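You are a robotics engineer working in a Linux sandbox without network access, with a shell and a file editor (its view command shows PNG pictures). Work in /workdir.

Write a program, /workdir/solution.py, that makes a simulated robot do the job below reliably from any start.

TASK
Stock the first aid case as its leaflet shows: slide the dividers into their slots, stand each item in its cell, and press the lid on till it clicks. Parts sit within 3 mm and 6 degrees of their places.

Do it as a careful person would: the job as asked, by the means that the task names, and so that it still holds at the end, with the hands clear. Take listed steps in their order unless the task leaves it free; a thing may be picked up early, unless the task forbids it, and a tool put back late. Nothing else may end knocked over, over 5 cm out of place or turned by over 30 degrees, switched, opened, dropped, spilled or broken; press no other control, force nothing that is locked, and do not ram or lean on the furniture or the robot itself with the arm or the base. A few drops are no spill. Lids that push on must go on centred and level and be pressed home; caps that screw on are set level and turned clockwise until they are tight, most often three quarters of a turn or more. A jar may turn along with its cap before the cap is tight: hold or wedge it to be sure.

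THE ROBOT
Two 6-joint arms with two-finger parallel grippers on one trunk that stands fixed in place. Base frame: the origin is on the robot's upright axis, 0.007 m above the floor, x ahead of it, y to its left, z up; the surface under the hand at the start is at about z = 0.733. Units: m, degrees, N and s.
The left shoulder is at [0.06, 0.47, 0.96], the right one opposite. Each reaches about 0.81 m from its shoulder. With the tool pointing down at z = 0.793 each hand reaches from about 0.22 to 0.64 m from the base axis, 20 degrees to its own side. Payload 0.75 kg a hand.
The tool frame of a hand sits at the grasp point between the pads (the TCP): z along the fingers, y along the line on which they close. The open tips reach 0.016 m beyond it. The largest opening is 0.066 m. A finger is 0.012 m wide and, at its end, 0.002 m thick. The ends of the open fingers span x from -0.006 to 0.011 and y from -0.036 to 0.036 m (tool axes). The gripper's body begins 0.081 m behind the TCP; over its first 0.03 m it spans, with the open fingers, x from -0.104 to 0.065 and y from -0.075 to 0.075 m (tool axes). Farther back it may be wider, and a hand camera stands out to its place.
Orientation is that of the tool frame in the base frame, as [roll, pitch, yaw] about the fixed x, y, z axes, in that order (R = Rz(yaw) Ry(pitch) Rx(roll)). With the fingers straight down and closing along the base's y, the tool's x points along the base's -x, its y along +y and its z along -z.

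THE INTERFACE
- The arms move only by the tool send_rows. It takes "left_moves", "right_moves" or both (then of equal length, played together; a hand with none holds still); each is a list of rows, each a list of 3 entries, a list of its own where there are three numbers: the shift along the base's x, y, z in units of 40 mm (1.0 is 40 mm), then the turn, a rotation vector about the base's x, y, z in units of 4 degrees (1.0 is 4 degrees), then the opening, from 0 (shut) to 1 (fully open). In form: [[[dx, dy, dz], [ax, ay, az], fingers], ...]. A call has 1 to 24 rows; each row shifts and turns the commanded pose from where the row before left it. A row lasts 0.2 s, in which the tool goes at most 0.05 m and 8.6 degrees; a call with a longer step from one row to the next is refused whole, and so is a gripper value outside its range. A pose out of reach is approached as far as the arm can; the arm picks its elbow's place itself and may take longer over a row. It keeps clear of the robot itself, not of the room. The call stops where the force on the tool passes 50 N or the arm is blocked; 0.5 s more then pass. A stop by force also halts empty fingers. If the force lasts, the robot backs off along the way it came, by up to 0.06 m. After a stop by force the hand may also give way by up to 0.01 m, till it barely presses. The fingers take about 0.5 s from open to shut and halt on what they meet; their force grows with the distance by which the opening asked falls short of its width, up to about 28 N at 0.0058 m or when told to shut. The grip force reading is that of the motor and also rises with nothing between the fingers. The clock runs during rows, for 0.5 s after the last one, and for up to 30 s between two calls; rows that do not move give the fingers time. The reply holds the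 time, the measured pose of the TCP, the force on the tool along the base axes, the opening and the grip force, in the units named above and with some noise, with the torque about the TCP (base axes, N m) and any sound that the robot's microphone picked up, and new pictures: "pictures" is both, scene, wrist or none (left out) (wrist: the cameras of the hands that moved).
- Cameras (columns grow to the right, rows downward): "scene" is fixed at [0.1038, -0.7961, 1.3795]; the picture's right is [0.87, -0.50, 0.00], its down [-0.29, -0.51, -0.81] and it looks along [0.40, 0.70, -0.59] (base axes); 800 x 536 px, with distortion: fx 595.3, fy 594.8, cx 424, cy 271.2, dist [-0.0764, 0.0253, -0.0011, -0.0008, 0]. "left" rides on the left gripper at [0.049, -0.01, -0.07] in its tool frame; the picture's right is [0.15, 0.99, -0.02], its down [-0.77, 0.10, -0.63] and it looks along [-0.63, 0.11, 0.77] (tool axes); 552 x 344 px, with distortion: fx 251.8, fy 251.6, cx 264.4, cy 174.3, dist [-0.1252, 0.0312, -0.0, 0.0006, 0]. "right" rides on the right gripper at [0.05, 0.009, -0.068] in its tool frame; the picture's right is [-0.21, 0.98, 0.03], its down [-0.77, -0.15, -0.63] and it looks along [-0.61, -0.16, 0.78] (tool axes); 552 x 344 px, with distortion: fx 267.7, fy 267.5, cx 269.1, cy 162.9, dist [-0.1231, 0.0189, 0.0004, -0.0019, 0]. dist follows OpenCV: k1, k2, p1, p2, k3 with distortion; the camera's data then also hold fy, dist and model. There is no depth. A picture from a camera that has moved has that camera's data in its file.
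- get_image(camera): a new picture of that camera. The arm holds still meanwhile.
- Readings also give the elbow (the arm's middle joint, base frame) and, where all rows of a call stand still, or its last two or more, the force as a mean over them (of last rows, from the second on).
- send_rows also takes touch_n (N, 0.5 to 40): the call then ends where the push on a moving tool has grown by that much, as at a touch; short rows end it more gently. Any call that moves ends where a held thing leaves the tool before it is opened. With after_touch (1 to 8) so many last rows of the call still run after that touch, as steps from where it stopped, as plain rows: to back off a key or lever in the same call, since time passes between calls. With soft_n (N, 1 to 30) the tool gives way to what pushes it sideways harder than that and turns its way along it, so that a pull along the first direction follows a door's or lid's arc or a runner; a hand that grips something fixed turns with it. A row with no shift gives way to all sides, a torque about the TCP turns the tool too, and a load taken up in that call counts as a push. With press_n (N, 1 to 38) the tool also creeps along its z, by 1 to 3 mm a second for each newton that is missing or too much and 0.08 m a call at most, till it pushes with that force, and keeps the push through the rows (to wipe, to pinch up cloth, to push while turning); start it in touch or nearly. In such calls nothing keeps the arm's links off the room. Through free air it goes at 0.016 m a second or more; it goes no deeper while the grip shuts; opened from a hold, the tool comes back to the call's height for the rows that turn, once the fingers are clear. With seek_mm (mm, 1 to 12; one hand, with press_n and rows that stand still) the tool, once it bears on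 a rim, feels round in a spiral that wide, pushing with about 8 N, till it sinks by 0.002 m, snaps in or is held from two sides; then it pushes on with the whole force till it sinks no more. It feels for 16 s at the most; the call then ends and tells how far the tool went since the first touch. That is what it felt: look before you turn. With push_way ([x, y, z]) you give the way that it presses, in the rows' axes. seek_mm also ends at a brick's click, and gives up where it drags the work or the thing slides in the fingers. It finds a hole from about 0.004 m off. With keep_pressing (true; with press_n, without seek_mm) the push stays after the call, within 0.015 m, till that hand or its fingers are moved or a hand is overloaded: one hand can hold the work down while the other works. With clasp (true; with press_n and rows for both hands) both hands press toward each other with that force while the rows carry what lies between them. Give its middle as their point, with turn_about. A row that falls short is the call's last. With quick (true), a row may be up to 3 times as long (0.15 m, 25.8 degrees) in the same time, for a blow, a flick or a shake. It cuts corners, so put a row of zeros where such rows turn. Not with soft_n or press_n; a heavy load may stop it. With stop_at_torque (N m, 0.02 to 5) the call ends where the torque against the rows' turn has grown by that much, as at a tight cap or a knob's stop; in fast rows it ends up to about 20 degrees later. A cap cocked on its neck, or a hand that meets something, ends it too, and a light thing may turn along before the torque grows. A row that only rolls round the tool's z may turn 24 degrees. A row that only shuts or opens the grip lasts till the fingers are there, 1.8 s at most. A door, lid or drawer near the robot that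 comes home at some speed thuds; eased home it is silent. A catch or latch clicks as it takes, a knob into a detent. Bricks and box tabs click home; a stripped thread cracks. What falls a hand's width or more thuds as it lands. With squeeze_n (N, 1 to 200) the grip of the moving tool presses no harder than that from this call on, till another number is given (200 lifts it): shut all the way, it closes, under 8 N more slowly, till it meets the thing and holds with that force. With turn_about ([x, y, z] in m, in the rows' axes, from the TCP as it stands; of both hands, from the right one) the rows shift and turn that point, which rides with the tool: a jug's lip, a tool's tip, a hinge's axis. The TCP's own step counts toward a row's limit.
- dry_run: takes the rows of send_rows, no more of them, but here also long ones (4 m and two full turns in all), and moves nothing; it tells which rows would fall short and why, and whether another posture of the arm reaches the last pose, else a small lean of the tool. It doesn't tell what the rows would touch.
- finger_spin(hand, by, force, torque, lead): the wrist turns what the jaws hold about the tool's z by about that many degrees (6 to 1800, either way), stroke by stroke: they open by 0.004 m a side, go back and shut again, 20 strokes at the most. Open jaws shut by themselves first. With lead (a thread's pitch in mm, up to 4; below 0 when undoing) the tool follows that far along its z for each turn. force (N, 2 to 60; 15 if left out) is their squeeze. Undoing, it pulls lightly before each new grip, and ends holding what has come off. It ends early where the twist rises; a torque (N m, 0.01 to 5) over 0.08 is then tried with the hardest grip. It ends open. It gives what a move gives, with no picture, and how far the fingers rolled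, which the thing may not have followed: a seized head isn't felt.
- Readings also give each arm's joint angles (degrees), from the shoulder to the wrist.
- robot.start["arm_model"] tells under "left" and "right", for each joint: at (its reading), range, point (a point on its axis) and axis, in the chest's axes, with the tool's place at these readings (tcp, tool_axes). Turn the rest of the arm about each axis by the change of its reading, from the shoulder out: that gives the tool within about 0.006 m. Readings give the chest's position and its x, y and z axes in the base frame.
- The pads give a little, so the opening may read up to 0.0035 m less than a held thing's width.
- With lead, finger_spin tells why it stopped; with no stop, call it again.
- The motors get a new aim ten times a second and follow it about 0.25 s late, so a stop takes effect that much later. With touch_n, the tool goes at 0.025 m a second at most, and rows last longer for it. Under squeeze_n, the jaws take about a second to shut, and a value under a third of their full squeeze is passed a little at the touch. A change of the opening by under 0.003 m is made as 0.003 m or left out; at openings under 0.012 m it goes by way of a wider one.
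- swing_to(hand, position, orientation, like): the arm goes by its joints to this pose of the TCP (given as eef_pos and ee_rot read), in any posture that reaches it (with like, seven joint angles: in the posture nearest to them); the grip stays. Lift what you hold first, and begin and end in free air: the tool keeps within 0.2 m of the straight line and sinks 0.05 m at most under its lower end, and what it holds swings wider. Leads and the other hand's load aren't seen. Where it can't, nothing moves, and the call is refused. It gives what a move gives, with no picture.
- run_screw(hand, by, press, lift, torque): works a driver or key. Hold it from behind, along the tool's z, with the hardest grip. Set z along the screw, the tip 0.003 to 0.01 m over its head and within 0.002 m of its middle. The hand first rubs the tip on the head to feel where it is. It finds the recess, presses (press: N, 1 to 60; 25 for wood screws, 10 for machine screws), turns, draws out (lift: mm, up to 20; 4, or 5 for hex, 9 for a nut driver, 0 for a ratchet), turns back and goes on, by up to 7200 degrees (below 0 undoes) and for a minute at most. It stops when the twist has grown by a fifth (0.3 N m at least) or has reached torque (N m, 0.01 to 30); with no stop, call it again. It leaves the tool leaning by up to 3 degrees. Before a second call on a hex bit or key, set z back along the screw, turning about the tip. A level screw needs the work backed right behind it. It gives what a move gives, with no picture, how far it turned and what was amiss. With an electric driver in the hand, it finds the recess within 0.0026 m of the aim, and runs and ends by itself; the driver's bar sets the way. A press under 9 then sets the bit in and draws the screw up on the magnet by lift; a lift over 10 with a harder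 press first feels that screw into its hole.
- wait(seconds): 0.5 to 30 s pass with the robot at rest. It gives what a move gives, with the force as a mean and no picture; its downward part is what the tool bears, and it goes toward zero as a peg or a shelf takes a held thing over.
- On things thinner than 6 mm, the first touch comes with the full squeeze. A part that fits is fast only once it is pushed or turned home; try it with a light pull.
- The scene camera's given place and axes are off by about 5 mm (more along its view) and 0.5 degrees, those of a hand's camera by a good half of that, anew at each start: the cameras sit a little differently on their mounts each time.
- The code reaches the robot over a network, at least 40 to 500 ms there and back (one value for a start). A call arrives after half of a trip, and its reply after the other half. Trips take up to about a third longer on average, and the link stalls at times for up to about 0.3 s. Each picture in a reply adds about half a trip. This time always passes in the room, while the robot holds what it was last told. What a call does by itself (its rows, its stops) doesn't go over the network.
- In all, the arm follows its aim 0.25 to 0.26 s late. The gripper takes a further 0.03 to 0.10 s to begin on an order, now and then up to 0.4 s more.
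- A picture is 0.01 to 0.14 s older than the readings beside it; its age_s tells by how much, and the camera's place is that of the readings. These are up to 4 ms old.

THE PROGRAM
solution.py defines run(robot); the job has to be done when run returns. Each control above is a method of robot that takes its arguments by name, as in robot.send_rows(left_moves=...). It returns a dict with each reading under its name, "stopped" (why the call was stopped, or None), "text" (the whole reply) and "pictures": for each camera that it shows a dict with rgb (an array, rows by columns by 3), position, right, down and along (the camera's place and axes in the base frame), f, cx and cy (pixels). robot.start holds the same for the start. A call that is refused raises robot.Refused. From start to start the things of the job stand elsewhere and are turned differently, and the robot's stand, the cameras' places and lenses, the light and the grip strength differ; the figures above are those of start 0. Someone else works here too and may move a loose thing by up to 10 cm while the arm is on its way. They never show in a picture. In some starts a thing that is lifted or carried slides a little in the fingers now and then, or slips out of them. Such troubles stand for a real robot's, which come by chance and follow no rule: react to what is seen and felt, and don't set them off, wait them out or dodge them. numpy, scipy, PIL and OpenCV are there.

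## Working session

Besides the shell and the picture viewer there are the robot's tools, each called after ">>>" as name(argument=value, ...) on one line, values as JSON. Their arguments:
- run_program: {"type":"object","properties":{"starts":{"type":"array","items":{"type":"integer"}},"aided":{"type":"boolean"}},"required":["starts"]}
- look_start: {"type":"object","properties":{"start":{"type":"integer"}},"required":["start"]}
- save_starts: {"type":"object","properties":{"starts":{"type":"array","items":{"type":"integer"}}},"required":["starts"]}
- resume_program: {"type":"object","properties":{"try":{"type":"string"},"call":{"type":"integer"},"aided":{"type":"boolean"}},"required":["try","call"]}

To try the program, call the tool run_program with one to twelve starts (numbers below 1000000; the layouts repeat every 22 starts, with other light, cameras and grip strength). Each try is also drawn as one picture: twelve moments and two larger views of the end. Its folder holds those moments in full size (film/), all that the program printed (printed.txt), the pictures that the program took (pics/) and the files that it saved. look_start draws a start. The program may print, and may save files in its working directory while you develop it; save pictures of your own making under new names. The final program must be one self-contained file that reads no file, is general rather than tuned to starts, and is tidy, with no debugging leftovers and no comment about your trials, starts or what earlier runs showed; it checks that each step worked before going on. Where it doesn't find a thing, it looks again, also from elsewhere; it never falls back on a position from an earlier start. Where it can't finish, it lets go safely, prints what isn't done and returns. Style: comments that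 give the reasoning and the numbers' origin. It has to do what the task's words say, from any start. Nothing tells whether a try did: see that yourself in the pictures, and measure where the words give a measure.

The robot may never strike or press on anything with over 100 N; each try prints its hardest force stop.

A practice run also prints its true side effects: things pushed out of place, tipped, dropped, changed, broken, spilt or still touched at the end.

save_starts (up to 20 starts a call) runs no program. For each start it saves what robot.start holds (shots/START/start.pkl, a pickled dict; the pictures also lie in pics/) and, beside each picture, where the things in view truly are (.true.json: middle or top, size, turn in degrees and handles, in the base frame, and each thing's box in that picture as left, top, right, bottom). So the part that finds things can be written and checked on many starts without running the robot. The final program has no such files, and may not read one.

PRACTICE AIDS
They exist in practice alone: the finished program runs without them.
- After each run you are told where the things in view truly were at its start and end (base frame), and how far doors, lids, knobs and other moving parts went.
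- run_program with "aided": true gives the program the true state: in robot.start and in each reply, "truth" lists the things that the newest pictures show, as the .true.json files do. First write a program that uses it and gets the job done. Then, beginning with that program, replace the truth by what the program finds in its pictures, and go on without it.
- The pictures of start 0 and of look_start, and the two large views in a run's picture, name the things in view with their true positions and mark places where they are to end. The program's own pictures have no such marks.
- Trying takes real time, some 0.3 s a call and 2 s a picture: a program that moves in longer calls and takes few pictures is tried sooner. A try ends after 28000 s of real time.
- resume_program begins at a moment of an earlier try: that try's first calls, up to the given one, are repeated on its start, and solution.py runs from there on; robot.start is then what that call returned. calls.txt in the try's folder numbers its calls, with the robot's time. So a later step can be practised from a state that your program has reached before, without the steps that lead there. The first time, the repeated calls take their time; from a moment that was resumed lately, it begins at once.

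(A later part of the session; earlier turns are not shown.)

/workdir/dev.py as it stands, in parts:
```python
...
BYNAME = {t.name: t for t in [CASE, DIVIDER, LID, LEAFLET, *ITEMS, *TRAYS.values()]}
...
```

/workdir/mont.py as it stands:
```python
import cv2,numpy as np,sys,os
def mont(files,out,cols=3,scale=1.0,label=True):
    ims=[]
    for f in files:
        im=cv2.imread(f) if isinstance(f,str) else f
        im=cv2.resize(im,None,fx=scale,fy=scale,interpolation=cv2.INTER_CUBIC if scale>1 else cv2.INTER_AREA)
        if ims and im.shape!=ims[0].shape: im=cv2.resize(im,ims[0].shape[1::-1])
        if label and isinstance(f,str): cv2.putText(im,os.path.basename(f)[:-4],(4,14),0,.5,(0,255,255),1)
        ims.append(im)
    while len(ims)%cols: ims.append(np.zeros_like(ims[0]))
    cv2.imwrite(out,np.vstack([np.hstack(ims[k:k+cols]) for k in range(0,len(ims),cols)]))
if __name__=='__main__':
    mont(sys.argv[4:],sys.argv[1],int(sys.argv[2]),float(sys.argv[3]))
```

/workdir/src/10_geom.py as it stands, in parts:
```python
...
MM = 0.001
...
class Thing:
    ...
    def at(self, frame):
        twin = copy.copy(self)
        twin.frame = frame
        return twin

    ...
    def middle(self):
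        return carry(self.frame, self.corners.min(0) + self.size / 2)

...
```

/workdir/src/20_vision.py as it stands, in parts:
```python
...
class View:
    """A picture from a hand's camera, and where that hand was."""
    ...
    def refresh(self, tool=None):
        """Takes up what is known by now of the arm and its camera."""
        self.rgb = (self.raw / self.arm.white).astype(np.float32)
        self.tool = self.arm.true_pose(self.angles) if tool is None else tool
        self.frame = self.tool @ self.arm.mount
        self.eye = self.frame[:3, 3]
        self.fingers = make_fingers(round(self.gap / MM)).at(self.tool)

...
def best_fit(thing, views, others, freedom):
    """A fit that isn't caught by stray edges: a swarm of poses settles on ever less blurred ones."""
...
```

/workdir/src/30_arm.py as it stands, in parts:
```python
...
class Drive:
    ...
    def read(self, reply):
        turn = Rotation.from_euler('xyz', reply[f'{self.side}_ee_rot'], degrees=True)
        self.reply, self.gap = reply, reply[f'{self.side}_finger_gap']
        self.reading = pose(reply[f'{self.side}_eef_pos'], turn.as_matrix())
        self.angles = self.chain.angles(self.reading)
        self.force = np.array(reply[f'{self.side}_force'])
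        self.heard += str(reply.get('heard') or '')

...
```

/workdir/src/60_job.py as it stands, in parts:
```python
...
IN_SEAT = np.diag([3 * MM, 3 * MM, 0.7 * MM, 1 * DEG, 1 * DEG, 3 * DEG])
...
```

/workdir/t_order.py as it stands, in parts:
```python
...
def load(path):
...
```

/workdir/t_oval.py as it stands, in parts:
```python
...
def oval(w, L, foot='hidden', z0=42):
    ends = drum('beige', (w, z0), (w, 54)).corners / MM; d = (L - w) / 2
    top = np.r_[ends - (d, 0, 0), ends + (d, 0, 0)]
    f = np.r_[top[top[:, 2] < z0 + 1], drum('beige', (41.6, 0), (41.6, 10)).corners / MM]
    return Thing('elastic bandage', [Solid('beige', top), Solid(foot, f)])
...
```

```bash
cd /workdir && cat src/20_vision.py; cat tail_dev.py; cat build.sh
```

```text
# ----------------------------------------------------------------------------
# Seeing: known shapes are matched to the pictures' edges; colour only tells them apart
# ----------------------------------------------------------------------------

# Hue and its leeway (degrees), least and most saturation, with the case's white as neutral.
COLOURS = {
    'white': (0, 180, 0.0, 0.16), 'rib': (0, 180, 0.0, 0.3), 'finger': (0, 180, 0.0, 1.0),
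    'clear': (0, 180, 0.0, 0.35), 'label': (0, 180, 0.0, 0.3),
    'grey': (0, 180, 0.0, 0.09), 'black': (0, 180, 0.0, 0.25), 'orange': (26, 10, 0.48, 1.0),
    'red': (3, 10, 0.42, 1.0), 'pink': (328, 22, 0.17, 0.55), 'brown': (16, 12, 0.3, 0.8),
    'beige': (36, 12, 0.18, 0.42), 'yellow': (52, 12, 0.3, 1.0), 'green': (127, 14, 0.25, 1.0),
    'teal': (180, 14, 0.33, 1.0), 'blue': (216, 11, 0.33, 1.0), 'purple': (276, 13, 0.22, 1.0),
}
DARKNESS = {'finger': 2, 'rib': 1}      # darker than the background, and than white
GRID = 1.5 * MM                         # of the maps seen from above


def sample(image, pixels, method=cv2.INTER_LINEAR):
    """The image's values at a two-dimensional array of pixel positions."""
    return cv2.remap(image, pixels.astype(np.float32), None, method, borderMode=cv2.BORDER_REPLICATE)


def likeness(rgb, colour):
    """How well each pixel goes with the colour, from 0 to 1."""
    hue, saturation, _ = cv2.split(cv2.cvtColor(np.maximum(rgb, 0) + np.float32(6), cv2.COLOR_RGB2HSV))
    middle, leeway, least, most = COLOURS[colour]
    off_hue = np.maximum(np.abs(wrap(hue - middle, 360)) - leeway, 0) / 10
    off_saturation = np.maximum(np.maximum(least - saturation, saturation - most), 0) / 0.08
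    return np.exp(-off_hue ** 2 - off_saturation ** 2)


class View:
    """A picture from a hand's camera, and where that hand was."""

    def __init__(self, arm, picture):
        self.arm, self.angles, self.gap = arm, arm.angles, arm.gap
        self.raw = np.asarray(picture['rgb'])
        self.focal = np.array([picture['f'], picture['fy']])
        self.centre = np.array([picture['cx'], picture['cy']])
        self.distortion = np.array(picture['dist'], float)
        self.refresh()

    def refresh(self, tool=None):
        """Takes up what is known by now of the arm and its camera."""
        self.rgb = (self.raw / self.arm.white).astype(np.float32)
        self.tool = self.arm.true_pose(self.angles) if tool is None else tool
        self.frame = self.tool @ self.arm.mount
        self.eye = self.frame[:3, 3]
        self.fingers = make_fingers(round(self.gap / MM)).at(self.tool)

    def project(self, points):
        local = carry(inverse(self.frame), points)
        x, y = np.moveaxis(local[..., :2] / np.maximum(local[..., 2:], 1e-4), -1, 0)
        k1, k2, p1, p2, k3 = self.distortion
        r2 = np.minimum(x * x + y * y, 3.0)     # the lens model holds only a little beyond the corners
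        gain = 1 + r2 * (k1 + r2 * (k2 + r2 * k3)) + 2 * (p1 * np.clip(y, -2, 2) + p2 * np.clip(x, -2, 2))
        return np.stack([x * gain + p2 * r2, y * gain + p1 * r2], -1) * self.focal + self.centre

    def rays(self, pixels):
        flat = cv2.undistortPointsIter(((pixels - self.centre) / self.focal).reshape(-1, 1, 2), np.eye(3),
                                       self.distortion, None, None, (3, 20, 1e-7))[:, 0]
        return unit(np.c_[flat, np.ones(len(flat))]) @ self.frame[:3, :3].T

    def holds(self, pixels, border=3):
        return np.all((pixels > border) & (pixels < np.array(self.raw.shape[1::-1]) - 1 - border), -1)

    def open_sight(self):
        """At a quarter of the picture's size: 1 where the fingers aren't in the way."""
        pixels = np.stack(np.meshgrid(*[np.arange(0.0, size, 4) for size in self.raw.shape[1::-1]]), -1)
        clear = np.isinf(cast([self.fingers], self.eye, self.rays(pixels))[0])
        return cv2.erode(clear.reshape(pixels.shape[:2]).astype(np.float32), np.ones((3, 3)))

    def rectified(self, points):
        """The picture drawn on a grid of points, and where it really shows them."""
        pixels = self.project(points)
        return sample(self.rgb, pixels), sample(self.open_sight, pixels / 4) * self.holds(pixels)


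class Outline:
    """Points on the edges of a thing that show in a view, some pixels apart."""

    def __init__(self, view, thing, others):
        self.view, self.count = view, 0
        ends = thing.outline(view.eye)
        lengths = np.linalg.norm(np.cross(*unit(ends - view.eye).swapaxes(0, 1)), axis=1) * view.focal[0]
        points, along = spaced(ends, lengths, np.clip(lengths.sum() / 300, 2, 6))
        pixels = view.project(points)
        inside = view.holds(pixels)
        if not inside.any():
            return
        points, along, pixels = points[inside], along[inside], pixels[inside]
        slopes = (view.project(points[:, None] + 1e-5 * np.eye(3)) - pixels[:, None]) / 1e-5
        normals = unit(np.einsum('nk,nkj->nj', along, slopes))[:, ::-1] * [1, -1]
        across = pixels + np.array([-1.5, -0.1, 0.1, 1.5])[:, None, None] * normals
        hiders = [] if thing.name == 'fingers' else [view.fingers, *others]
        depths, colours = (a.reshape(4, -1) for a in cast([thing], view.eye, view.rays(across)))
        hidden = cast(hiders, view.eye, view.rays(pixels + (across[::3] - pixels) * 2))[0].reshape(2, -1)
        distances = np.linalg.norm(points - view.eye, axis=1)
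        # An edge shows where the colour changes or the surface bends, unless another lies too near.
        bent = np.abs(depths[0] + depths[3] - 2 * distances) > 0.5 * distances / view.focal[0]
        keep = (depths[1:3].max(0) > distances - MM) & (depths[1:3].min(0) > distances - 3 * MM)
        keep &= (hidden.min(0) > distances) & (colours[0] == colours[1]) & (colours[2] == colours[3])
        keep &= (bent | (colours[0] != colours[3])) & np.all(colours != 'hidden', 0) & np.any(colours != '', 0)
        keep &= (colours[0] != colours[3]) | ~np.isin(colours[0], list(DARKNESS))
        self.count, self.pixels, self.normals = keep.sum(), pixels[keep], normals[keep]
        self.colours, self.points = colours[::3, keep], points[keep]
        shifts = np.einsum('nkj,nj->nk', slopes[keep], self.normals)
        self.terms = np.c_[shifts, np.cross(self.points - thing.place, shifts)]     # pixels per step

    def edges(self, reach):
        """Along each normal: offsets, the contrast of an edge there (or 0), and how well its colours fit."""
        offsets = np.arange(-reach - 1.5, reach + 1.6, 0.5)
        strips = sample(self.view.rgb, self.pixels[:, None] + offsets[:, None] * self.normals[:, None],
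                        cv2.INTER_CUBIC)
        change = ndimage.gaussian_filter1d(strips, 1.2, axis=1, order=1, mode='nearest')[:, 3:-3]
        contrast = np.linalg.norm(change, axis=2)
        fitting = np.ones_like(contrast)
        for before, after in set(zip(*self.colours)):
            rows = (self.colours[0] == before) & (self.colours[1] == after)
            for colour, other, part in ((before, after, slice(0, -6)), (after, before, slice(6, None))):
                like = likeness(strips[rows, part], colour or other)
                fitting[rows] *= 0.2 + 0.8 * (like if colour else 1 - like)
            fitting[rows] *= change[rows].sum(2) * (DARKNESS.get(before, 0) - DARKNESS.get(after, 0)) >= 0
        low, peak, high = contrast[:, :-2], contrast[:, 1:-1], contrast[:, 2:]
        between = np.clip(0.25 * (low - high) / np.minimum(low - 2 * peak + high, -1e-6), -0.25, 0.25)
        return offsets[4:-4] + between, peak * ((peak >= high) & (peak > low) & (peak > 3)), fitting[:, 1:-1]

    def search(self, reach):
        """How far along each normal the likeliest edge lies, and how well its colours fit (0 for none)."""
        offsets, contrast, fitting = self.edges(reach)
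        best = np.arange(self.count), (np.sqrt(contrast) * fitting * np.exp(-(offsets / reach) ** 2 / 2)).argmax(1)
        return offsets[best], fitting[best] * (contrast[best] > 0)


def outlines_of(thing, views, others):
    return [outline for view in views if (outline := Outline(view, thing, others)).count]


def spaced(ends, lengths, spacing):
    """Evenly spaced points on line segments, and the segments' directions there."""
    totals = np.cumsum(lengths)
    marks = np.arange(spacing / 2, totals[-1], spacing)
    edge = np.searchsorted(totals, marks)
    along = ends[edge, 1] - ends[edge, 0]
    return ends[edge, 0] + along * ((totals[edge] - marks) / lengths[edge])[:, None], unit(along)


ON_TABLE = np.diag([10 * MM, 10 * MM, 1.5 * MM, 0, 0, 10 * DEG])
ANYHOW = np.diag(spread(20 * MM, 5 * DEG))


class Fit:
    """A thing moved till its edges lie on those in the views.

    The columns of `freedom` are the steps by which its pose may be off. `support` is the share of
    its outline that the pictures confirm, `covariance` how well that fixes its pose.
    """

    def __init__(self, thing, views, others=(), freedom=ON_TABLE, reaches=(5, 3, 2), amounts=(0,) * 6):
        self.views, self.others, self.thing = views, others, thing.at(nudged(thing.frame, freedom @ amounts))
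        self.guess = thing.frame  #DEV
        for reach in reaches:
            self.support, self.merit, self.count, self.covariance = 0.0, 0.0, 0, freedom @ freedom.T
            if not (outlines := outlines_of(self.thing, views, others)):
                return
            terms = np.concatenate([outline.terms for outline in outlines]) @ freedom
            offsets, fitting = map(np.concatenate, zip(*(outline.search(reach) for outline in outlines)))
            offsets, self.count = offsets + terms @ amounts, len(terms)
            # Neighbours err alike, so a view counts as 40 points at most, good to half a pixel.
            worth = (fitting > 0) * min(1, 40 * len(outlines) / self.count) / 0.5 ** 2
            for scale in np.array([0.6, 0.4, 0.3, 0.2, 0.2]) * reach:
                weights = worth / (1 + ((offsets - terms @ amounts) / scale) ** 2)
                normal = terms.T @ (terms * weights[:, None]) + np.eye(6)
                amounts = np.linalg.solve(normal, terms.T @ (weights * offsets))
            self.thing.frame = nudged(thing.frame, freedom @ amounts)
            self.covariance = freedom @ np.linalg.solve(normal, freedom.T)
            hits = np.exp(-((offsets - terms @ amounts) / 1.2) ** 2) / (self.count + 5)
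            self.support, self.merit = hits @ (fitting > 0), hits @ np.sqrt(fitting) - unlikelihood(amounts)

    def colouring(self):
        """How well the pixels that the thing covers go with its colours. Glare leaves that open."""
        total, count = 0.0, 1e-9
        for view in self.views:
            for colour, rgb in covered(view, self.thing, self.others).items():
                glare = (rgb * view.arm.white).max(1) > 245
                total, count = total + np.maximum(likeness(rgb[None], colour), 0.6 * glare).sum(), count + len(rgb)
        return total / count

    @property
    def quality(self):
        return self.support * self.colouring

    @property
    def evidence(self):
        """Also counts how much is in view, as any straight edge confirms a sliver of a big thing."""
        return (self.support - 0.25) * self.colouring * self.count

    @property
    def confirmed(self):
        """Stray edges alone give a support of 0.2 to 0.4."""
        return self.support > 0.42 and self.colouring > 0.3 and self.quality > 0.24


def unlikelihood(amounts):
    return 0.015 * np.log1p(np.square(amounts)).sum(-1)


def best_fit(thing, views, others, freedom):
    """A fit that isn't caught by stray edges: a swarm of poses settles on ever less blurred ones."""
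    starts = [np.zeros(6)]
    if outlines := outlines_of(thing, views, others):
        terms = np.concatenate([outline.terms for outline in outlines]) @ freedom
        reach = int(np.clip(2 * np.linalg.norm(terms, axis=1).mean(), 8, 48))
        _, contrast, fitting = map(np.concatenate, zip(*(outline.edges(reach) for outline in outlines)))
        chance = np.random.default_rng(0)
        rows = chance.permutation(len(terms))[:250]
        terms, marks = terms[rows], np.pad(np.sqrt(fitting * np.minimum(contrast / 8, 1))[rows], ((0, 0), (9, 9)))
        swarms = chance.normal(size=(6, 200, 6)) * np.linspace(0.4, 1.4, 6)[:, None, None]
        for blur in np.geomspace(reach / 5, 0.8, 12):
            size = 2 * int(3 * blur) + 1
            hill = np.exp(-np.linspace(-1.5, 1.5, size) ** 2)[None] - 1
            blurred = ndimage.grey_dilation(marks, structure=hill, mode='constant')
            cells = np.clip((2 * swarms @ terms.T + marks.shape[1] / 2).astype(int), 0, marks.shape[1] - 1)
            scores = blurred[np.arange(len(terms)), cells].mean(2) - unlikelihood(swarms)
            fittest = np.take_along_axis(swarms, np.argsort(-scores)[:, :20, None], 1)
            scatter = np.linalg.cholesky(np.linalg.inv(12 * terms.T @ terms / len(terms) / blur ** 2 + 4 * np.eye(6)))
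            swarms = np.tile(fittest, (1, 10, 1)) + chance.normal(size=swarms.shape) @ scatter.T
        for start in fittest[np.argsort(-scores.max(1))[:4], 0]:
            if np.all(np.abs((starts - start) @ terms.T).mean(1) > 0.7):
                starts.append(start)
    return max((Fit(thing, views, others, freedom, (4, 3, 2), start) for start in starts), key=lambda fit: fit.merit)


def covered(view, thing, others=()):
    """For each of the thing's colours, samples of the picture where that colour should show."""
    corners = np.clip(view.project(carry(thing.frame, thing.corners)), 0, np.array(view.raw.shape[1::-1]) - 1)
    pixels = np.stack(np.meshgrid(*np.linspace(corners.min(0), corners.max(0), 36).T), -1)
    rays = view.rays(pixels)
    depths, colours = cast([thing], view.eye, rays)
    shown = (depths < cast([view.fingers, *others], view.eye, rays)[0]) & (colours != 'hidden')
    rgb = sample(view.rgb, pixels).reshape(-1, 3)
    return {colour: rgb[shown & (colours == colour)] for colour in set(colours[shown])}


class Scan:
    """Looks for shapes in a square of the table, in the views redrawn as from above.

    A thing's top edges fall on each other in all views when these are drawn at the edges' height.
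    """

    def __init__(self, views, middle, half_width):
        self.views, self.levels = views, {}
        steps = np.arange(-half_width, half_width, GRID)
        self.places = np.stack(np.meshgrid(middle[0] + steps, middle[1] + steps, indexing='ij'), -1)

    def level(self, height):
        """Each view at that height with its share in each cell, and the edges' mean orientation."""
        key = round(height / (2 * MM))
        if key not in self.levels:
            points = np.dstack([self.places, np.full(self.places.shape[:2], key * 2 * MM)])
            images, shown = zip(*(view.rectified(points) for view in self.views))
            shares = (np.array(shown) / (np.sum(shown, 0) + 0.4)).astype(np.float32)
            edges = 0
            for image, share in zip(images, shares):
                smooth = cv2.GaussianBlur(np.log(image + 25), (0, 0), 0.7)
                slope = cv2.Sobel(smooth, -1, 0, 1) + 1j * cv2.Sobel(smooth, -1, 1, 0)
                edges = edges + share * (slope ** 2).sum(2) / ((np.abs(slope) ** 2).sum(2) + 0.1)
            self.levels[key] = images, shares, cv2.GaussianBlur(np.dstack([edges.real, edges.imag]), (0, 0), 0.8)
        return self.levels[key]

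    @staticmethod
    def summed(image, offsets, weights):
        """For each cell, the weighted sum of the image at these offsets (complex) from it."""
        cells = np.round(np.array([offsets.real, offsets.imag]) / GRID).astype(int)
        half = np.abs(cells).max(1, keepdims=True)
        kernel = np.zeros(2 * half[:, 0] + 1, np.float32)
        np.add.at(kernel, tuple(cells + half), weights)
        return cv2.filter2D(image, -1, kernel, borderType=cv2.BORDER_CONSTANT)

    def candidates(self, thing, yaws, count):
        """The likeliest poses of the thing, which is given at its height over the base's origin."""
        eye, sign = 1000 * UP, thing.sign.at(thing.frame)
        ends = sign.outline(eye)
        rim, along = spaced(ends, np.linalg.norm(np.diff(ends[..., :2], axis=1)[:, 0], axis=1), GRID)
        beside = rim + np.array([-0.5, 0.5])[:, None, None] * MM * unit(np.cross(along, UP))
        depths, colours = (a.reshape(2, -1) for a in cast([sign], eye, unit(beside.reshape(-1, 3) - eye)))
        tops = np.maximum(eye[2] - depths, 0)
        shows = (colours[0] != colours[1]) | (np.abs(tops[0] - tops[1]) > 4 * MM)
        shows &= np.abs(tops.max(0) - rim[:, 2]) < MM
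        rim, normals = rim[shows], unit(along[shows, :2]) @ [1j, -1]
        layers = [(rim[part, :2] @ [1, 1j], normals[part] ** 2 / len(rim), self.level(rim[part, 2].mean())[2])
                  for part in by_height(rim, 8 * MM)]
        body = sign.inner_points
        fills = []
        for part in by_height(body, 12 * MM):
            images, shares, _ = self.level(body[part, 2].mean())
            like = sum(share * likeness(image, thing.colour) for image, share in zip(images, shares))
            fills.append((body[part, :2] @ [1, 1j], like))
        scores = []
        for turn in np.exp(1j * np.asarray(yaws)):
            edges = sum(self.summed(image[..., 0], points * turn, (weights * turn ** 2).real)
                        + self.summed(image[..., 1], points * turn, (weights * turn ** 2).imag)
                        for points, weights, image in layers)
            colour = sum(self.summed(like, points * turn, 1 / len(body)) for points, like in fills)
            scores.append(edges * (0.05 + colour))
        best, which = np.max(scores, 0), np.argmax(scores, 0)
        peaks = np.argwhere((best == ndimage.maximum_filter(best, 11)) & (best > 0))
        peaks = sorted(map(tuple, peaks), key=lambda cell: -best[cell])[:count]
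        self.scores = [best[cell] for cell in peaks]  #DEV
        return [thing.at(upright(*self.places[cell], 0, yaws[which[cell]]) @ thing.frame) for cell in peaks]


def by_height(points, step):
    """Masks that sort the points into layers from the top down; scant layers are left out."""
    layers = ((points[:, 2].max() - points[:, 2]) // step).astype(int)
    return [layers == k for k in np.flatnonzero(np.bincount(layers) > 0.1 * len(points))]


# ---- development only ----
import os, pickle, time, traceback
np.set_printoptions(precision=1, suppress=True, linewidth=220)
class Dev:
    calls = 0; shots = 0; log = None; truth = {}; t = 0; pics = 0; fits = []
def note(*a):
    Dev.log = Dev.log or open('log.txt', 'w')
    print('%3d' % Dev.calls, *a, file=Dev.log, flush=True)
def brief(F):
    return '(%.1f %.1f %.1f y%.1f t%.1f)' % (*F[:3, 3] / MM, yaw_of(F) / DEG, tilt_of(F) / DEG)
def mmdeg(step):
    return step / spread(MM, DEG)
def overlay(view, things, others=()):
    im = cv2.resize(view.raw[..., ::-1].copy(), None, fx=1.5, fy=1.5, interpolation=cv2.INTER_CUBIC)
    for t in things:
        o = Outline(view, t, [x for x in [*things, *others] if x is not t])
        for u in (o.pixels if o.count else []): cv2.circle(im, tuple(np.round((u + .5) * 1.5 - .5).astype(int).tolist()), 1, (0, 255, 0) if t.colour in ('orange', 'red', 'pink') else (0, 0, 255), -1)
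    return im
def show(tag, fit, save=True):
    note('   fit', tag, brief(fit.thing.frame), 's%.2f c%.2f n%d' % (fit.support, fit.colouring, fit.count))
    for v in fit.views:
        if not hasattr(v, 'png'): v.png = cv2.imencode('.png', v.raw)[1]
    Dev.fits.append(dict(call=Dev.calls, tag=tag, name=fit.thing.name, frame=fit.thing.frame, guess=fit.guess, support=fit.support, others=[(t.name, t.frame) for t in fit.others], truth=Dev.truth,
        views=[dict(png=v.png, side=v.arm.side, white=v.arm.white, mount=v.arm.mount, tool=v.tool, gap=v.gap, focal=v.focal, centre=v.centre, distortion=v.distortion) for v in fit.views]))
    if save:
        for v in fit.views[-2:]:
            Dev.shots += 1; cv2.imwrite('d%03d_%03d_%s.jpg' % (Dev.calls, Dev.shots, tag.split()[0]), overlay(v, [fit.thing], fit.others))
def show_all(views, things):
    for v in views:
        Dev.shots += 1; cv2.imwrite('d%03d_%03d_all.jpg' % (Dev.calls, Dev.shots), overlay(v, things))
class Saver(pickle.Pickler):
    def persistent_id(self, o):
        if isinstance(o, Tap): return 'robot'
        if isinstance(o, type) and globals().get(o.__name__) is o: return o.__name__
        return SHARED.get(id(o))
SHARED = {id(getattr(p, k) if k else p): (i, k) for i, p in enumerate([CASE, DIVIDER, LID, *ITEMS, ITEMS[6].squeezed]) for k in ('', 'solids', 'grips', 'widths', 'drawbacks')}
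SAME = lambda part: part
def checkpoint(job):
    Dev.job = job
    note('CHECKPOINT', len(job.empty_seats), 'cpu %.0f' % time.process_time())
    Saver(open('state%d.pkl' % Dev.calls, 'wb')).dump(job)
    if len(job.empty_seats) <= STOP_AT: raise Stuck('stop')
STOP_AT = int(open('/workdir/stop_at.txt').read())
def restore(job, robot):
    if robot.start['t'] < .5: return job
    import glob
    for folder, call in (l.split() for l in open('/workdir/resume.txt')):
        class Loader(pickle.Unpickler):
            def persistent_load(self, k):
                if k == 'robot': return robot
                if isinstance(k, str): return globals()[k]
                p = [CASE, DIVIDER, LID, *ITEMS, ITEMS[6].squeezed][k[0]]
                return getattr(p, k[1]) if k[1] else p
        old = Loader(open(f'/workdir/runs/{folder}/state{call}.pkl', 'rb')).load()
        if all(np.linalg.norm(a.reading[:3, 3] - b.reading[:3, 3]) < .004 for a, b in zip(old.arms, job.arms)):
            Dev.calls = int(call); note('restored', folder, call); return old
    raise RuntimeError('no state')
def truth_report():
    T = Dev.truth; c = [t for t in T if t['name'] == 'first aid case']
    if not c: return
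    F = upright(*c[0]['centre'][:2], c[0]['foot_top_z'][0], c[0]['yaw'] * DEG); s = ''
    for t in T:
        p = carry(inverse(F), t['centre']) / MM
        if t is not c[0] and abs(p[0]) < 135 and abs(p[1]) < 75: s += ' %s%s/%s' % (t['name'][:3], p.round().astype(int), t.get('tilt'))
    note('   truth', brief(F), s)
def compare(thing, seen):
    T = Dev.truth; c = [t for t in T if t['name'] == 'first aid case']
    mine = carry(inverse(seen), thing.middle) / MM; rel = inverse(seen) @ thing.frame
    if not c: return
    F = upright(*c[0]['centre'][:2], c[0]['foot_top_z'][0], c[0]['yaw'] * DEG)
    if abs(wrap(yaw_of(F) - yaw_of(seen))) > 2: F = F @ upright(0, 0, 0, np.pi)
    t = min((t for t in T if t is not c[0]), key=lambda t: np.linalg.norm(carry(inverse(F), t['centre']) / MM - mine), default=None)
    if t: note('   truth', t['name'], carry(inverse(F), t['centre']) / MM, 'tilt', t.get('tilt'), 'yaw %.0f' % wrap(t.get('yaw', 0) - yaw_of(F) / DEG, 180), 'mine', mine, 'tilt %.1f yaw %.1f' % (tilt_of(rel) / DEG, wrap(yaw_of(rel) / DEG, 180)))
class Tap:
    def __init__(self, robot):
        self.robot, self.start, self.Refused, self.replies = robot, robot.start, robot.Refused, []
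    def __getattr__(self, name):
        def call(**k):
            r = getattr(self.robot, name)(**k); Dev.calls += 1
            c = dict(r); c['pictures'] = {n: {**p, 'rgb': cv2.imencode('.png', np.asarray(p['rgb']))[1]} for n, p in (r.get('pictures') or {}).items()}
            self.replies.append((name, k, c))
            if r.get('stopped'): note('STOPPED', r['stopped'])
            extra = [l for l in r.get('text', '').split('\n') if not l.startswith(('t:', 'left', 'right', 'chest', 'truth', 'stops so far', 'stopped in'))]
            if extra: note('TEXT', ' / '.join(extra)[:300])
            if 'truth' in r and r['truth']: Dev.truth = r['truth']
            return r
        return call
def final_errors(tap):
    """true offsets from the seats at the end; the case's yaw is refined by the dividers"""
    seats = Dev.job.seats; T = tap.get_image(camera='scene').get('truth')
    if not T or not seats: return
    c = [t for t in T if t['name'] == 'first aid case'][0]
    def errors(F):
        out = []
        for t in T:
            same = [s for s in seats if s.name in t['name'] and t is not c]
            if same: out.append((t['name'], min(((carry(inverse(F), t['centre']) - s.middle) / MM for s in same), key=np.linalg.norm), t))
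        return out
    F = min((upright(*c['centre'][:2], c['foot_top_z'][0], (c['yaw'] + d + h) * DEG) for d in np.linspace(-.5, .5, 11) for h in (0, 180)), key=lambda F: sum(min(e @ e, 9) * (1 if 'divider' in n else .1) for n, e, _ in errors(F)))
    note('FINAL', ' '.join('%s%s' % (n[:3], (e[:2].round(1).tolist() if abs(e[2]) < 1.5 else e.round(1).tolist())) + ('y%.0f' % y if 'box' in n and abs(y := wrap(t.get('yaw', 0) - c['yaw'], 180)) > 2 else '') + ('t%s' % t['tilt'] if t.get('tilt') else '') for n, e, t in errors(F) if np.linalg.norm(e) > 1.8 or (t.get('tilt') or 0) > 3 or 'box' in n and abs(wrap(t.get('yaw', 0) - c['yaw'], 180)) > 2).replace(', ', ','))
plain_run = run
def run(robot):
    tap = Tap(robot)
    try:
        plain_run(tap)
        if type(robot).__name__ != 'Replay': final_errors(tap)
    except Exception:
        note(traceback.format_exc()); print(traceback.format_exc()[-600:])
    if type(robot).__name__ != 'Replay':
        pickle.dump((robot.start, tap.replies), open('replies.pkl', 'wb')); pickle.dump(Dev.fits, open('fits.pkl', 'wb'))
    print('calls', Dev.calls, 'cpu %.0f' % time.process_time())
#!/bin/sh
# build.sh dev | final
cd /workdir
if [ "$1" = final ]; then cat src/*.py | grep -v '#DEV$' > solution.py; else cat src/*.py tail_dev.py $2 > solution.py; fi
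python3 -m py_compile solution.py && wc -l solution.py
```

```bash
cd /workdir && cat t_oval.py dev.py ed.py sm.py lg.sh; ls runs | tail -30
```

```text
from dev import *
import glob, t_place
def oval(w, L, foot='hidden', z0=42):
    ends = drum('beige', (w, z0), (w, 54)).corners / MM; d = (L - w) / 2
    top = np.r_[ends - (d, 0, 0), ends + (d, 0, 0)]
    f = np.r_[top[top[:, 2] < z0 + 1], drum('beige', (41.6, 0), (41.6, 10)).corners / MM]
    return Thing('elastic bandage', [Solid('beige', top), Solid(foot, f)])
def cases():
    for d in sorted(glob.glob('runs/04[5-9]*')):
        folder = d.split('/')[-1]
        for f in pickle.load(open(d + '/fits.pkl', 'rb')):
            if f['tag'] == 'after' and f['name'] == 'elastic bandage':
                F = t_place.frame(f['truth']); t = [t for t in f['truth'] if t['name'][:3] == 'ela']
                if F and t:
                    e = (np.array(t[0]['centre'][:2]) @ [1000, 1000j] - F[0]) / F[1]
                    yield dict(f, true=np.array([e.real, e.imag]), size=t[0].get('size'), truth=None, folder=folder)
if __name__ == '__main__':
    C = list(cases()); pickle.dump(C, open('oval.pkl', 'wb')); print(len(C), [sum(len(c['views']) == k for c in C) for k in (1, 2, 3)])
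    print([c['size'] for c in C[::12]])
import glob,time,pickle,sys
for _f in sorted(glob.glob('/workdir/src/*.py')): exec(compile(open(_f).read(),_f,'exec'))
from data import survey
from mont import mont
np.set_printoptions(precision=2,suppress=True,linewidth=200)
def draw(view,things,others=(),scale=1,col=(0,0,255)):
    im=cv2.resize(view.raw[...,::-1].copy(),None,fx=scale,fy=scale,interpolation=cv2.INTER_CUBIC)
    for t in things:
        o=Outline(view,t,[x for x in list(things)+list(others) if x is not t])
        if o.count:
            for u in o.pixels: cv2.circle(im,tuple(np.round((u+.5)*scale-.5).astype(int).tolist()),int(scale>2),col,-1)
    return im
def camframe(p): return pose(p['position'],Rotation.from_matrix(np.array([p['right'],p['down'],p['along']]).T).as_matrix())
def load(n):
    st,log,tr=survey(n); c=pickle.load(open(f'/workdir/cal/{n}.pkl','rb'))
    class R: start=st
    arms={h:Arm(R,h) for h in ('left','right')}; V=[]
    for k,a in enumerate(arms.values()): a.zeros,a.mount,a.white=c['zeros'][k],c['mount'][k],c['white'][k]
    for l in log:
        a=arms[l['h']]; a.read(l['r']); v=a.view(); v.tag=l['tag']; V.append(v)
    return V,c,tr,arms
def shape_terms(o,thing,variants,h):
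    """pixels per unit of each parameter"""
    P=carry(inverse(thing.frame),o.points); A,B=thing.edge_ends[:,0],thing.edge_ends[:,1]
    t=np.clip(((P[:,None]-A)*(B-A)).sum(2)/((B-A)**2).sum(1),0,1); k=np.linalg.norm(A+t[...,None]*(B-A)-P[:,None],axis=2).argmin(1); t=t[np.arange(len(P)),k]
    idx=[];off=0
    for so in thing.solids:
        idx.append(off+np.abs(so.edge_ends[:,:,None]-so.corners).sum(3).argmin(2)); off+=len(so.corners)
    idx=np.concatenate(idx)[k]; out=[]
    for w in variants:
        d=(w.corners-thing.corners)/h; out.append((((d[idx[:,0]]*(1-t[:,None])+d[idx[:,1]]*t[:,None])@thing.frame[:3,:3].T)*o.terms[:,:3]).sum(1))
    return np.array(out).T
def fit_shape(maker,p,inst,rounds=(4,3,2,2),fixed=(),prior=3.):
    """inst: list of [frame,views,others,freedom]; last fitted frames are returned"""
    keys=[k for k in p if k not in fixed]; p=dict(p); cur=[i[0] for i in inst]; am=[np.zeros(i[3].shape[1]) for i in inst]
    for R in rounds:
        th=maker(**p); var=[maker(**{**p,k:p[k]+.05}) for k in keys]; N=np.eye(len(keys))/prior**2; b=np.zeros(len(keys)); sup=[]; back=[]
        for j,(F,views,others,fr) in enumerate(inst):
            t=th.at(nudged(F,fr@am[j])); os=[o for v in views if (o:=Outline(v,t,others)).count]
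            if not os: back.append(None); continue
            off,fo=map(np.concatenate,zip(*(o.search(R) for o in os))); A=np.concatenate([o.terms for o in os])@fr; S=np.concatenate([shape_terms(o,t,var,.05) for o in os])
            off=off+A@am[j]; x=am[j]
            for it in range(4):
                w=fo*4*min(1,40*len(os)/len(fo))/(1+((off-A@x)/(R*.3))**2); Ni=np.linalg.inv(A.T@(A*w[:,None])+np.eye(A.shape[1])); x=Ni@A.T@(w*off)
            C=S.T@(A*w[:,None]); N+=S.T@(S*w[:,None])-C@Ni@C.T; b+=S.T@(w*off)-C@x; sup.append((fo*np.exp(-((off-A@x)/1.2)**2)).mean()); back.append((x,Ni@C.T))
        d=np.linalg.solve(N,b)
        for j,k in enumerate(back):
            if k: am[j]=k[0]-k[1]@d; cur[j]=nudged(inst[j][0],inst[j][3]@am[j])
        for k,x in zip(keys,d): p[k]=round(float(p[k]+x),2)
    print(len(sup),'support %.2f'%np.mean(sup),p,np.sqrt(np.diag(np.linalg.inv(N))))
    return p,cur
BYNAME = {t.name: t for t in [CASE, DIVIDER, LID, LEAFLET, *ITEMS, *TRAYS.values()]}
def fits(folder, *tags):
    """the fits that a try has shown, with their views rebuilt"""
    import types
    for f in pickle.load(open(f'/workdir/runs/{folder}/fits.pkl', 'rb')):
        if tags and f['tag'] not in tags: continue
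        vs = []
        for d in f['views']:
            v = View.__new__(View); v.raw = cv2.imdecode(d['png'], 1); v.arm = types.SimpleNamespace(side=d['side'], white=d['white'], mount=d['mount'])
            v.gap, v.focal, v.centre, v.distortion = d['gap'], d['focal'], d['centre'], d['distortion']; v.refresh(d['tool']); vs.append(v)
        yield types.SimpleNamespace(**{**f, 'views': vs, 'thing': BYNAME[f['name']].at(f['frame']), 'others': [BYNAME[n].at(F) for n, F in f['others']], 'folder': folder})
def sub(path, old, new):
    s = open(path).read(); assert s.count(old) == 1, (path, old[:50], s.count(old)); open(path, 'w').write(s.replace(old, new))
def between(path, a, b, new):
    s = open(path).read(); i = s.index(a); j = s.index(b, i + 1) if b else len(s); open(path, 'w').write(s[:i] + new + s[j:])
"""sm.py RUN [-v]: anomalies in tries' logs"""
import sys, re, glob, math, numpy as np
verbose = '-v' in sys.argv
for pat in (a for a in sys.argv[1:] if a != '-v'):
  for f in sorted(glob.glob(f'/workdir/runs/{pat}*/log.txt'), key=lambda f: int(f.split('start')[1].split('/')[0])):
    print('==', f.split('/')[-2]); what = prev = ''
    for l in open(f):
        w = l.split(); t = re.sub(r'\s+', ' ', l.strip()).replace('[ ', '[')
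        if len(w) < 2: continue
        k = w[1]; odd = False
        if k == 'take':
            m = re.match(r'(\d+) take (.*) (left|right) .* cost (\S+) .*axis \[(.*)\]', t)
            what = '%s %s c%s L%.0f' % (m[2][:9], m[3][0], m[4], math.degrees(math.acos(min(1, -float(m[5].split()[2]) / 100))))
        elif k == 'fit' and w[2] in ('before', 'held'): odd = float(w[-3][1:]) < .5; t = ' '.join(w[:3] + w[-3:])
        elif k == 'in' and w[2] == 'hand':
            v = np.abs(np.array(t[t.index('[') + 1:t.index(']')].split(), float)); odd = v[:3].max() > 4 or v[3:].max() > 5; t = t[:t.index(']')]
        elif k == 'shift': v = np.abs(np.array(t[t.index('[') + 1:t.index(']')].split(), float)); odd = v[:2].max() > 7
        elif k == 'corner': odd = float(w[2]) < 3
        elif k == 'half': odd = float(w[2]) < 9
        elif k == 'SEAT':
            v = np.abs(np.array(t[t.index('[') + 1:t.index(']')].split(), float)); odd = np.linalg.norm(v[:3]) > 2.3 and w[2] != prev; prev = w[2] if odd else prev
        elif k == 'surprise': odd = float(w[2]) > 6; t = ' '.join(w[:3])
        else: odd = k.isupper() and k != 'CHECKPOINT' or k == 'missing' and w[2] != '[]' or 'Error' in l
        if k == 'TEXT' and w[2] in ('taken', 'heard:') and w[-1] != 'thud' or k == 'fit' and w[2] == 'held' and 'elastic' in what and float(w[-3][1:]) > .38: odd = False
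        if k == 'FINAL': what = ''
        if odd: print('  %s | %s' % (t[:150], what))
#!/bin/sh
# lg.sh FOLDER from to
awk -v a=$2 -v b=$3 '$1>=a && $1<=b' /workdir/runs/$1/log.txt | grep -v "TEXT stops so far" | tr -s ' ' | cut -c1-${4:-130}
047_start161
047_start162
047_start163
047_start164
047_start165
047_start166
048_start167
048_start168
048_start169
048_start170
048_start171
048_start172
048_start173
048_start174
049_start175
049_start177
049_start178
049_start181
049_start188
049_start189
050_start200
050_start201
050_start202
050_start203
050_start204
050_start205
050_start206
050_start207
050_start208
050_start209
```

```bash
cd /workdir && cat > t_oval2.py <<'EOF'
from t_oval import *
import types
from multiprocessing import Pool
C = [c for c in pickle.load(open('oval.pkl', 'rb')) if len(c['views']) > 1]
def views(f):
    vs = []
    for d in f['views']:
        v = View.__new__(View); v.raw = cv2.imdecode(d['png'], 1); v.arm = types.SimpleNamespace(side=d['side'], white=d['white'], mount=d['mount'])
        v.gap, v.focal, v.centre, v.distortion = d['gap'], d['focal'], d['centre'], d['distortion']; v.refresh(d['tool']); vs.append(v)
    return vs
W = [20, 24, 28, 32, 36]
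M = [oval(w, 40.6) for w in W]
def one(c):
    vs = views(c); others = [BYNAME[n].at(F) for n, F in c['others']]; out = []
    for m in M:
        f = best_fit(m.at(c['guess']), vs, others, IN_SEAT)
        e = f.thing.middle[:2] / MM - c['true']
        out.append([*(c['guess'][:2, :2].T @ e), f.merit, f.support])
    return out
if __name__ == '__main__':
    cv2.setNumThreads(1)
    R = np.array(Pool(2).map(one, C)); pickle.dump(R, open('oval2.pkl', 'wb'))
    for k, w in enumerate(W): print(w, R[:, k].mean(0), R[:, k, :2].std(0))
    b = R[np.arange(len(R)), R[..., 2].argmax(1)]; print('best', b.mean(0), b[:, :2].std(0), np.bincount(R[..., 2].argmax(1)))
    w = np.exp(R[..., 2:3] / 0.05); m = (R * w).sum(1) / w.sum(1); print('soft', m.mean(0), m[:, :2].std(0))
EOF
OMP_NUM_THREADS=1 timeout 550 python3 t_oval2.py 2>&1 | tail
```

```text
20 [-0.45  0.27  0.39  0.57] [1.07 2.72]
24 [-0.52 -0.07  0.43  0.62] [1.11 1.56]
28 [-0.29 -0.07  0.49  0.71] [0.95 0.81]
32 [-0.07  0.13  0.45  0.66] [0.71 0.98]
36 [-0.09  0.25  0.38  0.57] [0.89 2.16]
best [-0.24 -0.04  0.51  0.72] [0.85 1.08] [ 3  8 39 18]
soft [-0.23  0.04  0.48  0.69] [0.74 0.79]
```

```bash
cd /workdir && sed -e 's/^W = .*/W = [(28,40.6),(30,40.6),(29,42),(30,39.4),(28,43.4)]/' -e 's/^M = .*/M = [oval(*w) for w in W]/' t_oval2.py > t_oval3.py && OMP_NUM_THREADS=1 timeout 550 python3 t_oval3.py 2>&1 | tail
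```

```text
(28, 40.6) [-0.29 -0.07  0.49  0.71] [0.95 0.81]
(30, 40.6) [-0.13  0.08  0.48  0.7 ] [0.71 0.7 ]
(29, 42) [-0.37 -0.07  0.49  0.72] [0.89 0.75]
(30, 39.4) [ 0.07 -0.    0.48  0.69] [0.84 0.81]
(28, 43.4) [-0.35 -0.19  0.47  0.7 ] [1.34 0.82]
best [-0.25 -0.09  0.52  0.74] [0.86 0.76] [20 17 16  5 10]
soft [-0.21 -0.07  0.5   0.72] [0.8  0.73]
```

```bash
cd /workdir && cat > t_feel.py <<'EOF'
import glob, re, numpy as np
np.set_printoptions(precision=2, suppress=True, linewidth=200)
R = []
for f in sorted(glob.glob('runs/04[4-9]*/log.txt')):
    L = open(f).read().split('\n'); name = ''; seq = []
    for l in L:
        w = l.split()
        if len(w) < 3: continue
        if w[1] == 'take': name = w[2]
        if w[1] == 'feel': seq.append(np.array(l[l.index('[') + 1:l.index(']')].split(), float))
        elif w[1] in ('fit', 'gap'):
            if len(seq) == 3 and name not in ('divider', 'lid') and w[2] in ('held', 'near'): R.append((f, w[0], name, seq))
            seq = []
A = np.array([r[3] for r in R]); d = np.linalg.norm(A[..., :2], axis=2)
print(len(A), np.percentile(d, [50, 80, 95, 99, 100], axis=0).T, A[..., 2].mean(0), A[..., 2].std(0))
for r, e in zip(R, d):
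    if e.max() > 2.6: print(r[:3], e, np.array(r[3])[:, 2])
EOF
python3 t_feel.py | tail -30
```

```text
388 [[0.67 1.09 1.61 1.98 2.5 ]
 [0.7  1.06 1.49 2.05 2.46]
 [0.67 1.08 1.56 2.61 6.5 ]] [0.19 0.26 0.21] [1.03 0.88 1.35]
('runs/045_start90/log.txt', '338', 'alcohol') [0.86 0.3  5.39] [1.2 0.6 9.3]
('runs/045_start90/log.txt', '345', 'alcohol') [0.1  0.42 5.57] [0.8 1.5 9.2]
('runs/047_start162/log.txt', '366', 'alcohol') [0.76 2.42 6.5 ] [-4.1 -1.2 13.9]
('runs/049_start188/log.txt', '268', 'elastic') [1.43 1.9  3.05] [0.7 1.6 0.1]
```

```bash
cd /workdir && ./lg.sh 047_start162 352 374 150; ./lg.sh 045_start90 326 352 150 | grep -v "surprise\|truth"
```

```text
353 fit held (463.6 51.9 838.6 y-82.9 t0.4) s0.65 c0.99 n202
353 in hand [ 0.4 -0.6 -0.1 -0.2 -0.1 0.6]
353 fit case (416.7 43.9 740.2 y-83.3 t0.4) s0.76 c0.93 n65
353 surprise 0.8
354 fit held (465.3 -63.6 820.9 y-82.6 t0.5) s0.65 c0.98 n202
354 in hand [ 0.2 -0.1 -0.2 -0.2 -0. 0.3]
354 fit near (416.6 44.1 740.4 y-83.1 t0.2) s0.00 c0.00 n0
354 truth case divider [100. 35.1 28. ] tilt 0 yaw 1 mine [112.9 35.1 110.6] tilt 0.2 yaw 0.4
356 feel [-1.5 0.1 -4.4 0.1 0.2 -0.3]
357 feel [-4.1 -5.4 3.8 -0.7 -0.2 -0.2]
359 fit held (466.8 51.2 840.8 y-85.4 t3.5) s0.64 c0.95 n206
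359 in hand [ 1.2 2.5 0. 3.1 -1. -1.8]
359 fit case (416.7 42.5 738.5 y-83.4 t1.0) s0.73 c0.94 n63
359 surprise 1.2
360 fit held (464.1 -62.6 826.3 y-83.4 t0.1) s0.60 c0.95 n203
360 in hand [-0.2 0.2 0.4 0.1 -0.1 -0. ]
360 fit near (417.5 44.0 740.9 y-83.5 t0.1) s0.42 c1.00 n6
360 truth case divider [100.1 36.1 28. ] tilt 0 yaw 0 mine [111.3 34.3 115.4] tilt 0.2 yaw 0.1
362 feel [-0.3 -0.7 -4.1 0.1 0.2 0.2]
363 feel [-1.5 -1.9 -1.2 -0.2 0. 0.1]
364 feel [-0.1 -6.5 13.9 -1.6 -0.8 -0. ]
366 fit held (351.1 14.2 841.5 y-83.5 t0.9) s0.38 c0.90 n202
366 in hand [-1.2 -0.2 0.1 -0.1 0.9 -0.2]
366 fit case (417.2 42.8 740.4 y-83.4 t0.4) s0.60 c0.80 n77
366 surprise 1.3
367 fit held (462.1 -62.8 829.7 y-83.4 t0.9) s0.43 c0.89 n200
367 in hand [-1. -0.7 0.1 -0.7 1. -0. ]
367 fit near (416.4 43.6 741.0 y-83.2 t0.2) s0.17 c1.00 n1
367 truth case divider [100. 35.1 28. ] tilt 2 yaw 0 mine [111.7 33.3 118.3] tilt 1.0 yaw -0.2
369 feel [-0.6 -0.8 -1.5 -0.2 -0. -0. ]
370 feel [-1.3 -5. 10.8 -1.1 -0.7 -0.3]
371 MISHAP the alcohol wipe box does not go into its cell
371 CHECKPOINT 6 cpu 89
371 SET DOWN (624.0 206.2 741.6 y-31.2 t0.6)
373 feel [-0.3 0.4 -0.3 0.1 0.2 -0.1]
374 feel [-0. 0.2 1.4 -0. 0. -0.2]
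374 weight 0.41
326 fit before (450.1 355.0 752.2 y89.5 t0.5) s0.80 c0.96 n178
326 shift [-0.7 -0.1 0.5 -0.2 0. -0.1]
327 feel [ 0.6 -0.8 0. 0.1 0.2 -0.1]
329 gap 44.6 4.6
331 fit held (511.0 136.6 847.2 y-170.8 t0.3) s0.64 c0.98 n176
331 in hand [-0. 0.2 -0.7 0.1 -0.1 -0.8]
331 fit case (445.3 42.0 749.7 y10.1 t0.5) s0.80 c0.96 n372
332 fit held (548.9 98.1 834.7 y-170.4 t0.4) s0.64 c0.99 n174
332 in hand [ 0. -0.1 -0.2 0.3 -0.1 -0.7]
332 fit near (445.0 41.7 749.5 y9.9 t0.3) s0.80 c0.88 n388
334 feel [ 0.7 -0.5 1.2 -0.2 -0.1 0.1]
335 feel [-0.3 -0. 0.6 0.1 0.3 -0.1]
336 feel [ 4.6 2.8 9.3 -0.2 -0.6 0.1]
338 fit held (508.4 131.4 851.4 y-170.5 t6.3) s0.76 c0.98 n152
338 in hand [ 4.4 3.3 3. 4.5 -4.6 -0.7]
338 fit case (445.5 41.8 749.6 y10.1 t0.6) s0.80 c0.96 n391
339 fit held (550.7 96.9 836.3 y-169.5 t1.0) s0.75 c0.98 n151
339 in hand [-0.1 0.5 -0.1 0.6 0.2 0.2]
339 fit near (445.1 41.8 749.2 y10.0 t0.4) s0.83 c0.90 n404
341 feel [-0. -0.1 0.8 0.2 0.1 -0.1]
342 feel [ 0.3 0.3 1.5 0.1 -0.1 0.3]
343 feel [ 5.2 2. 9.2 -0.3 -0.9 0.5]
345 fit held (506.9 130.8 850.4 y-171.3 t5.9) s0.73 c0.93 n142
345 in hand [ 4.4 3.3 2.4 4.2 -3.9 -1.3]
345 fit case (445.4 41.8 749.5 y10.0 t0.6) s0.79 c0.95 n418
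346 fit held (549.6 96.8 834.9 y-170.2 t0.5) s0.72 c0.93 n145
346 in hand [ 0. 0.1 -0.5 0. 0.4 -0.3]
346 fit near (445.1 42.2 749.2 y9.9 t0.4) s0.83 c0.92 n399
348 feel [-0.6 0. -3.3 -0. 0.3 -0.2]
349 feel [-0.5 -0.1 -1.3 -0. 0.4 -0.2]
350 feel [ 3.3 1.4 9.8 -0.3 -0.7 0.3]
351 MISHAP the alcohol wipe box does not go into its cell
351 CHECKPOINT 6 cpu 80
351 SET DOWN (450.1 355.0 752.2 y-90.5 t0.5)
```

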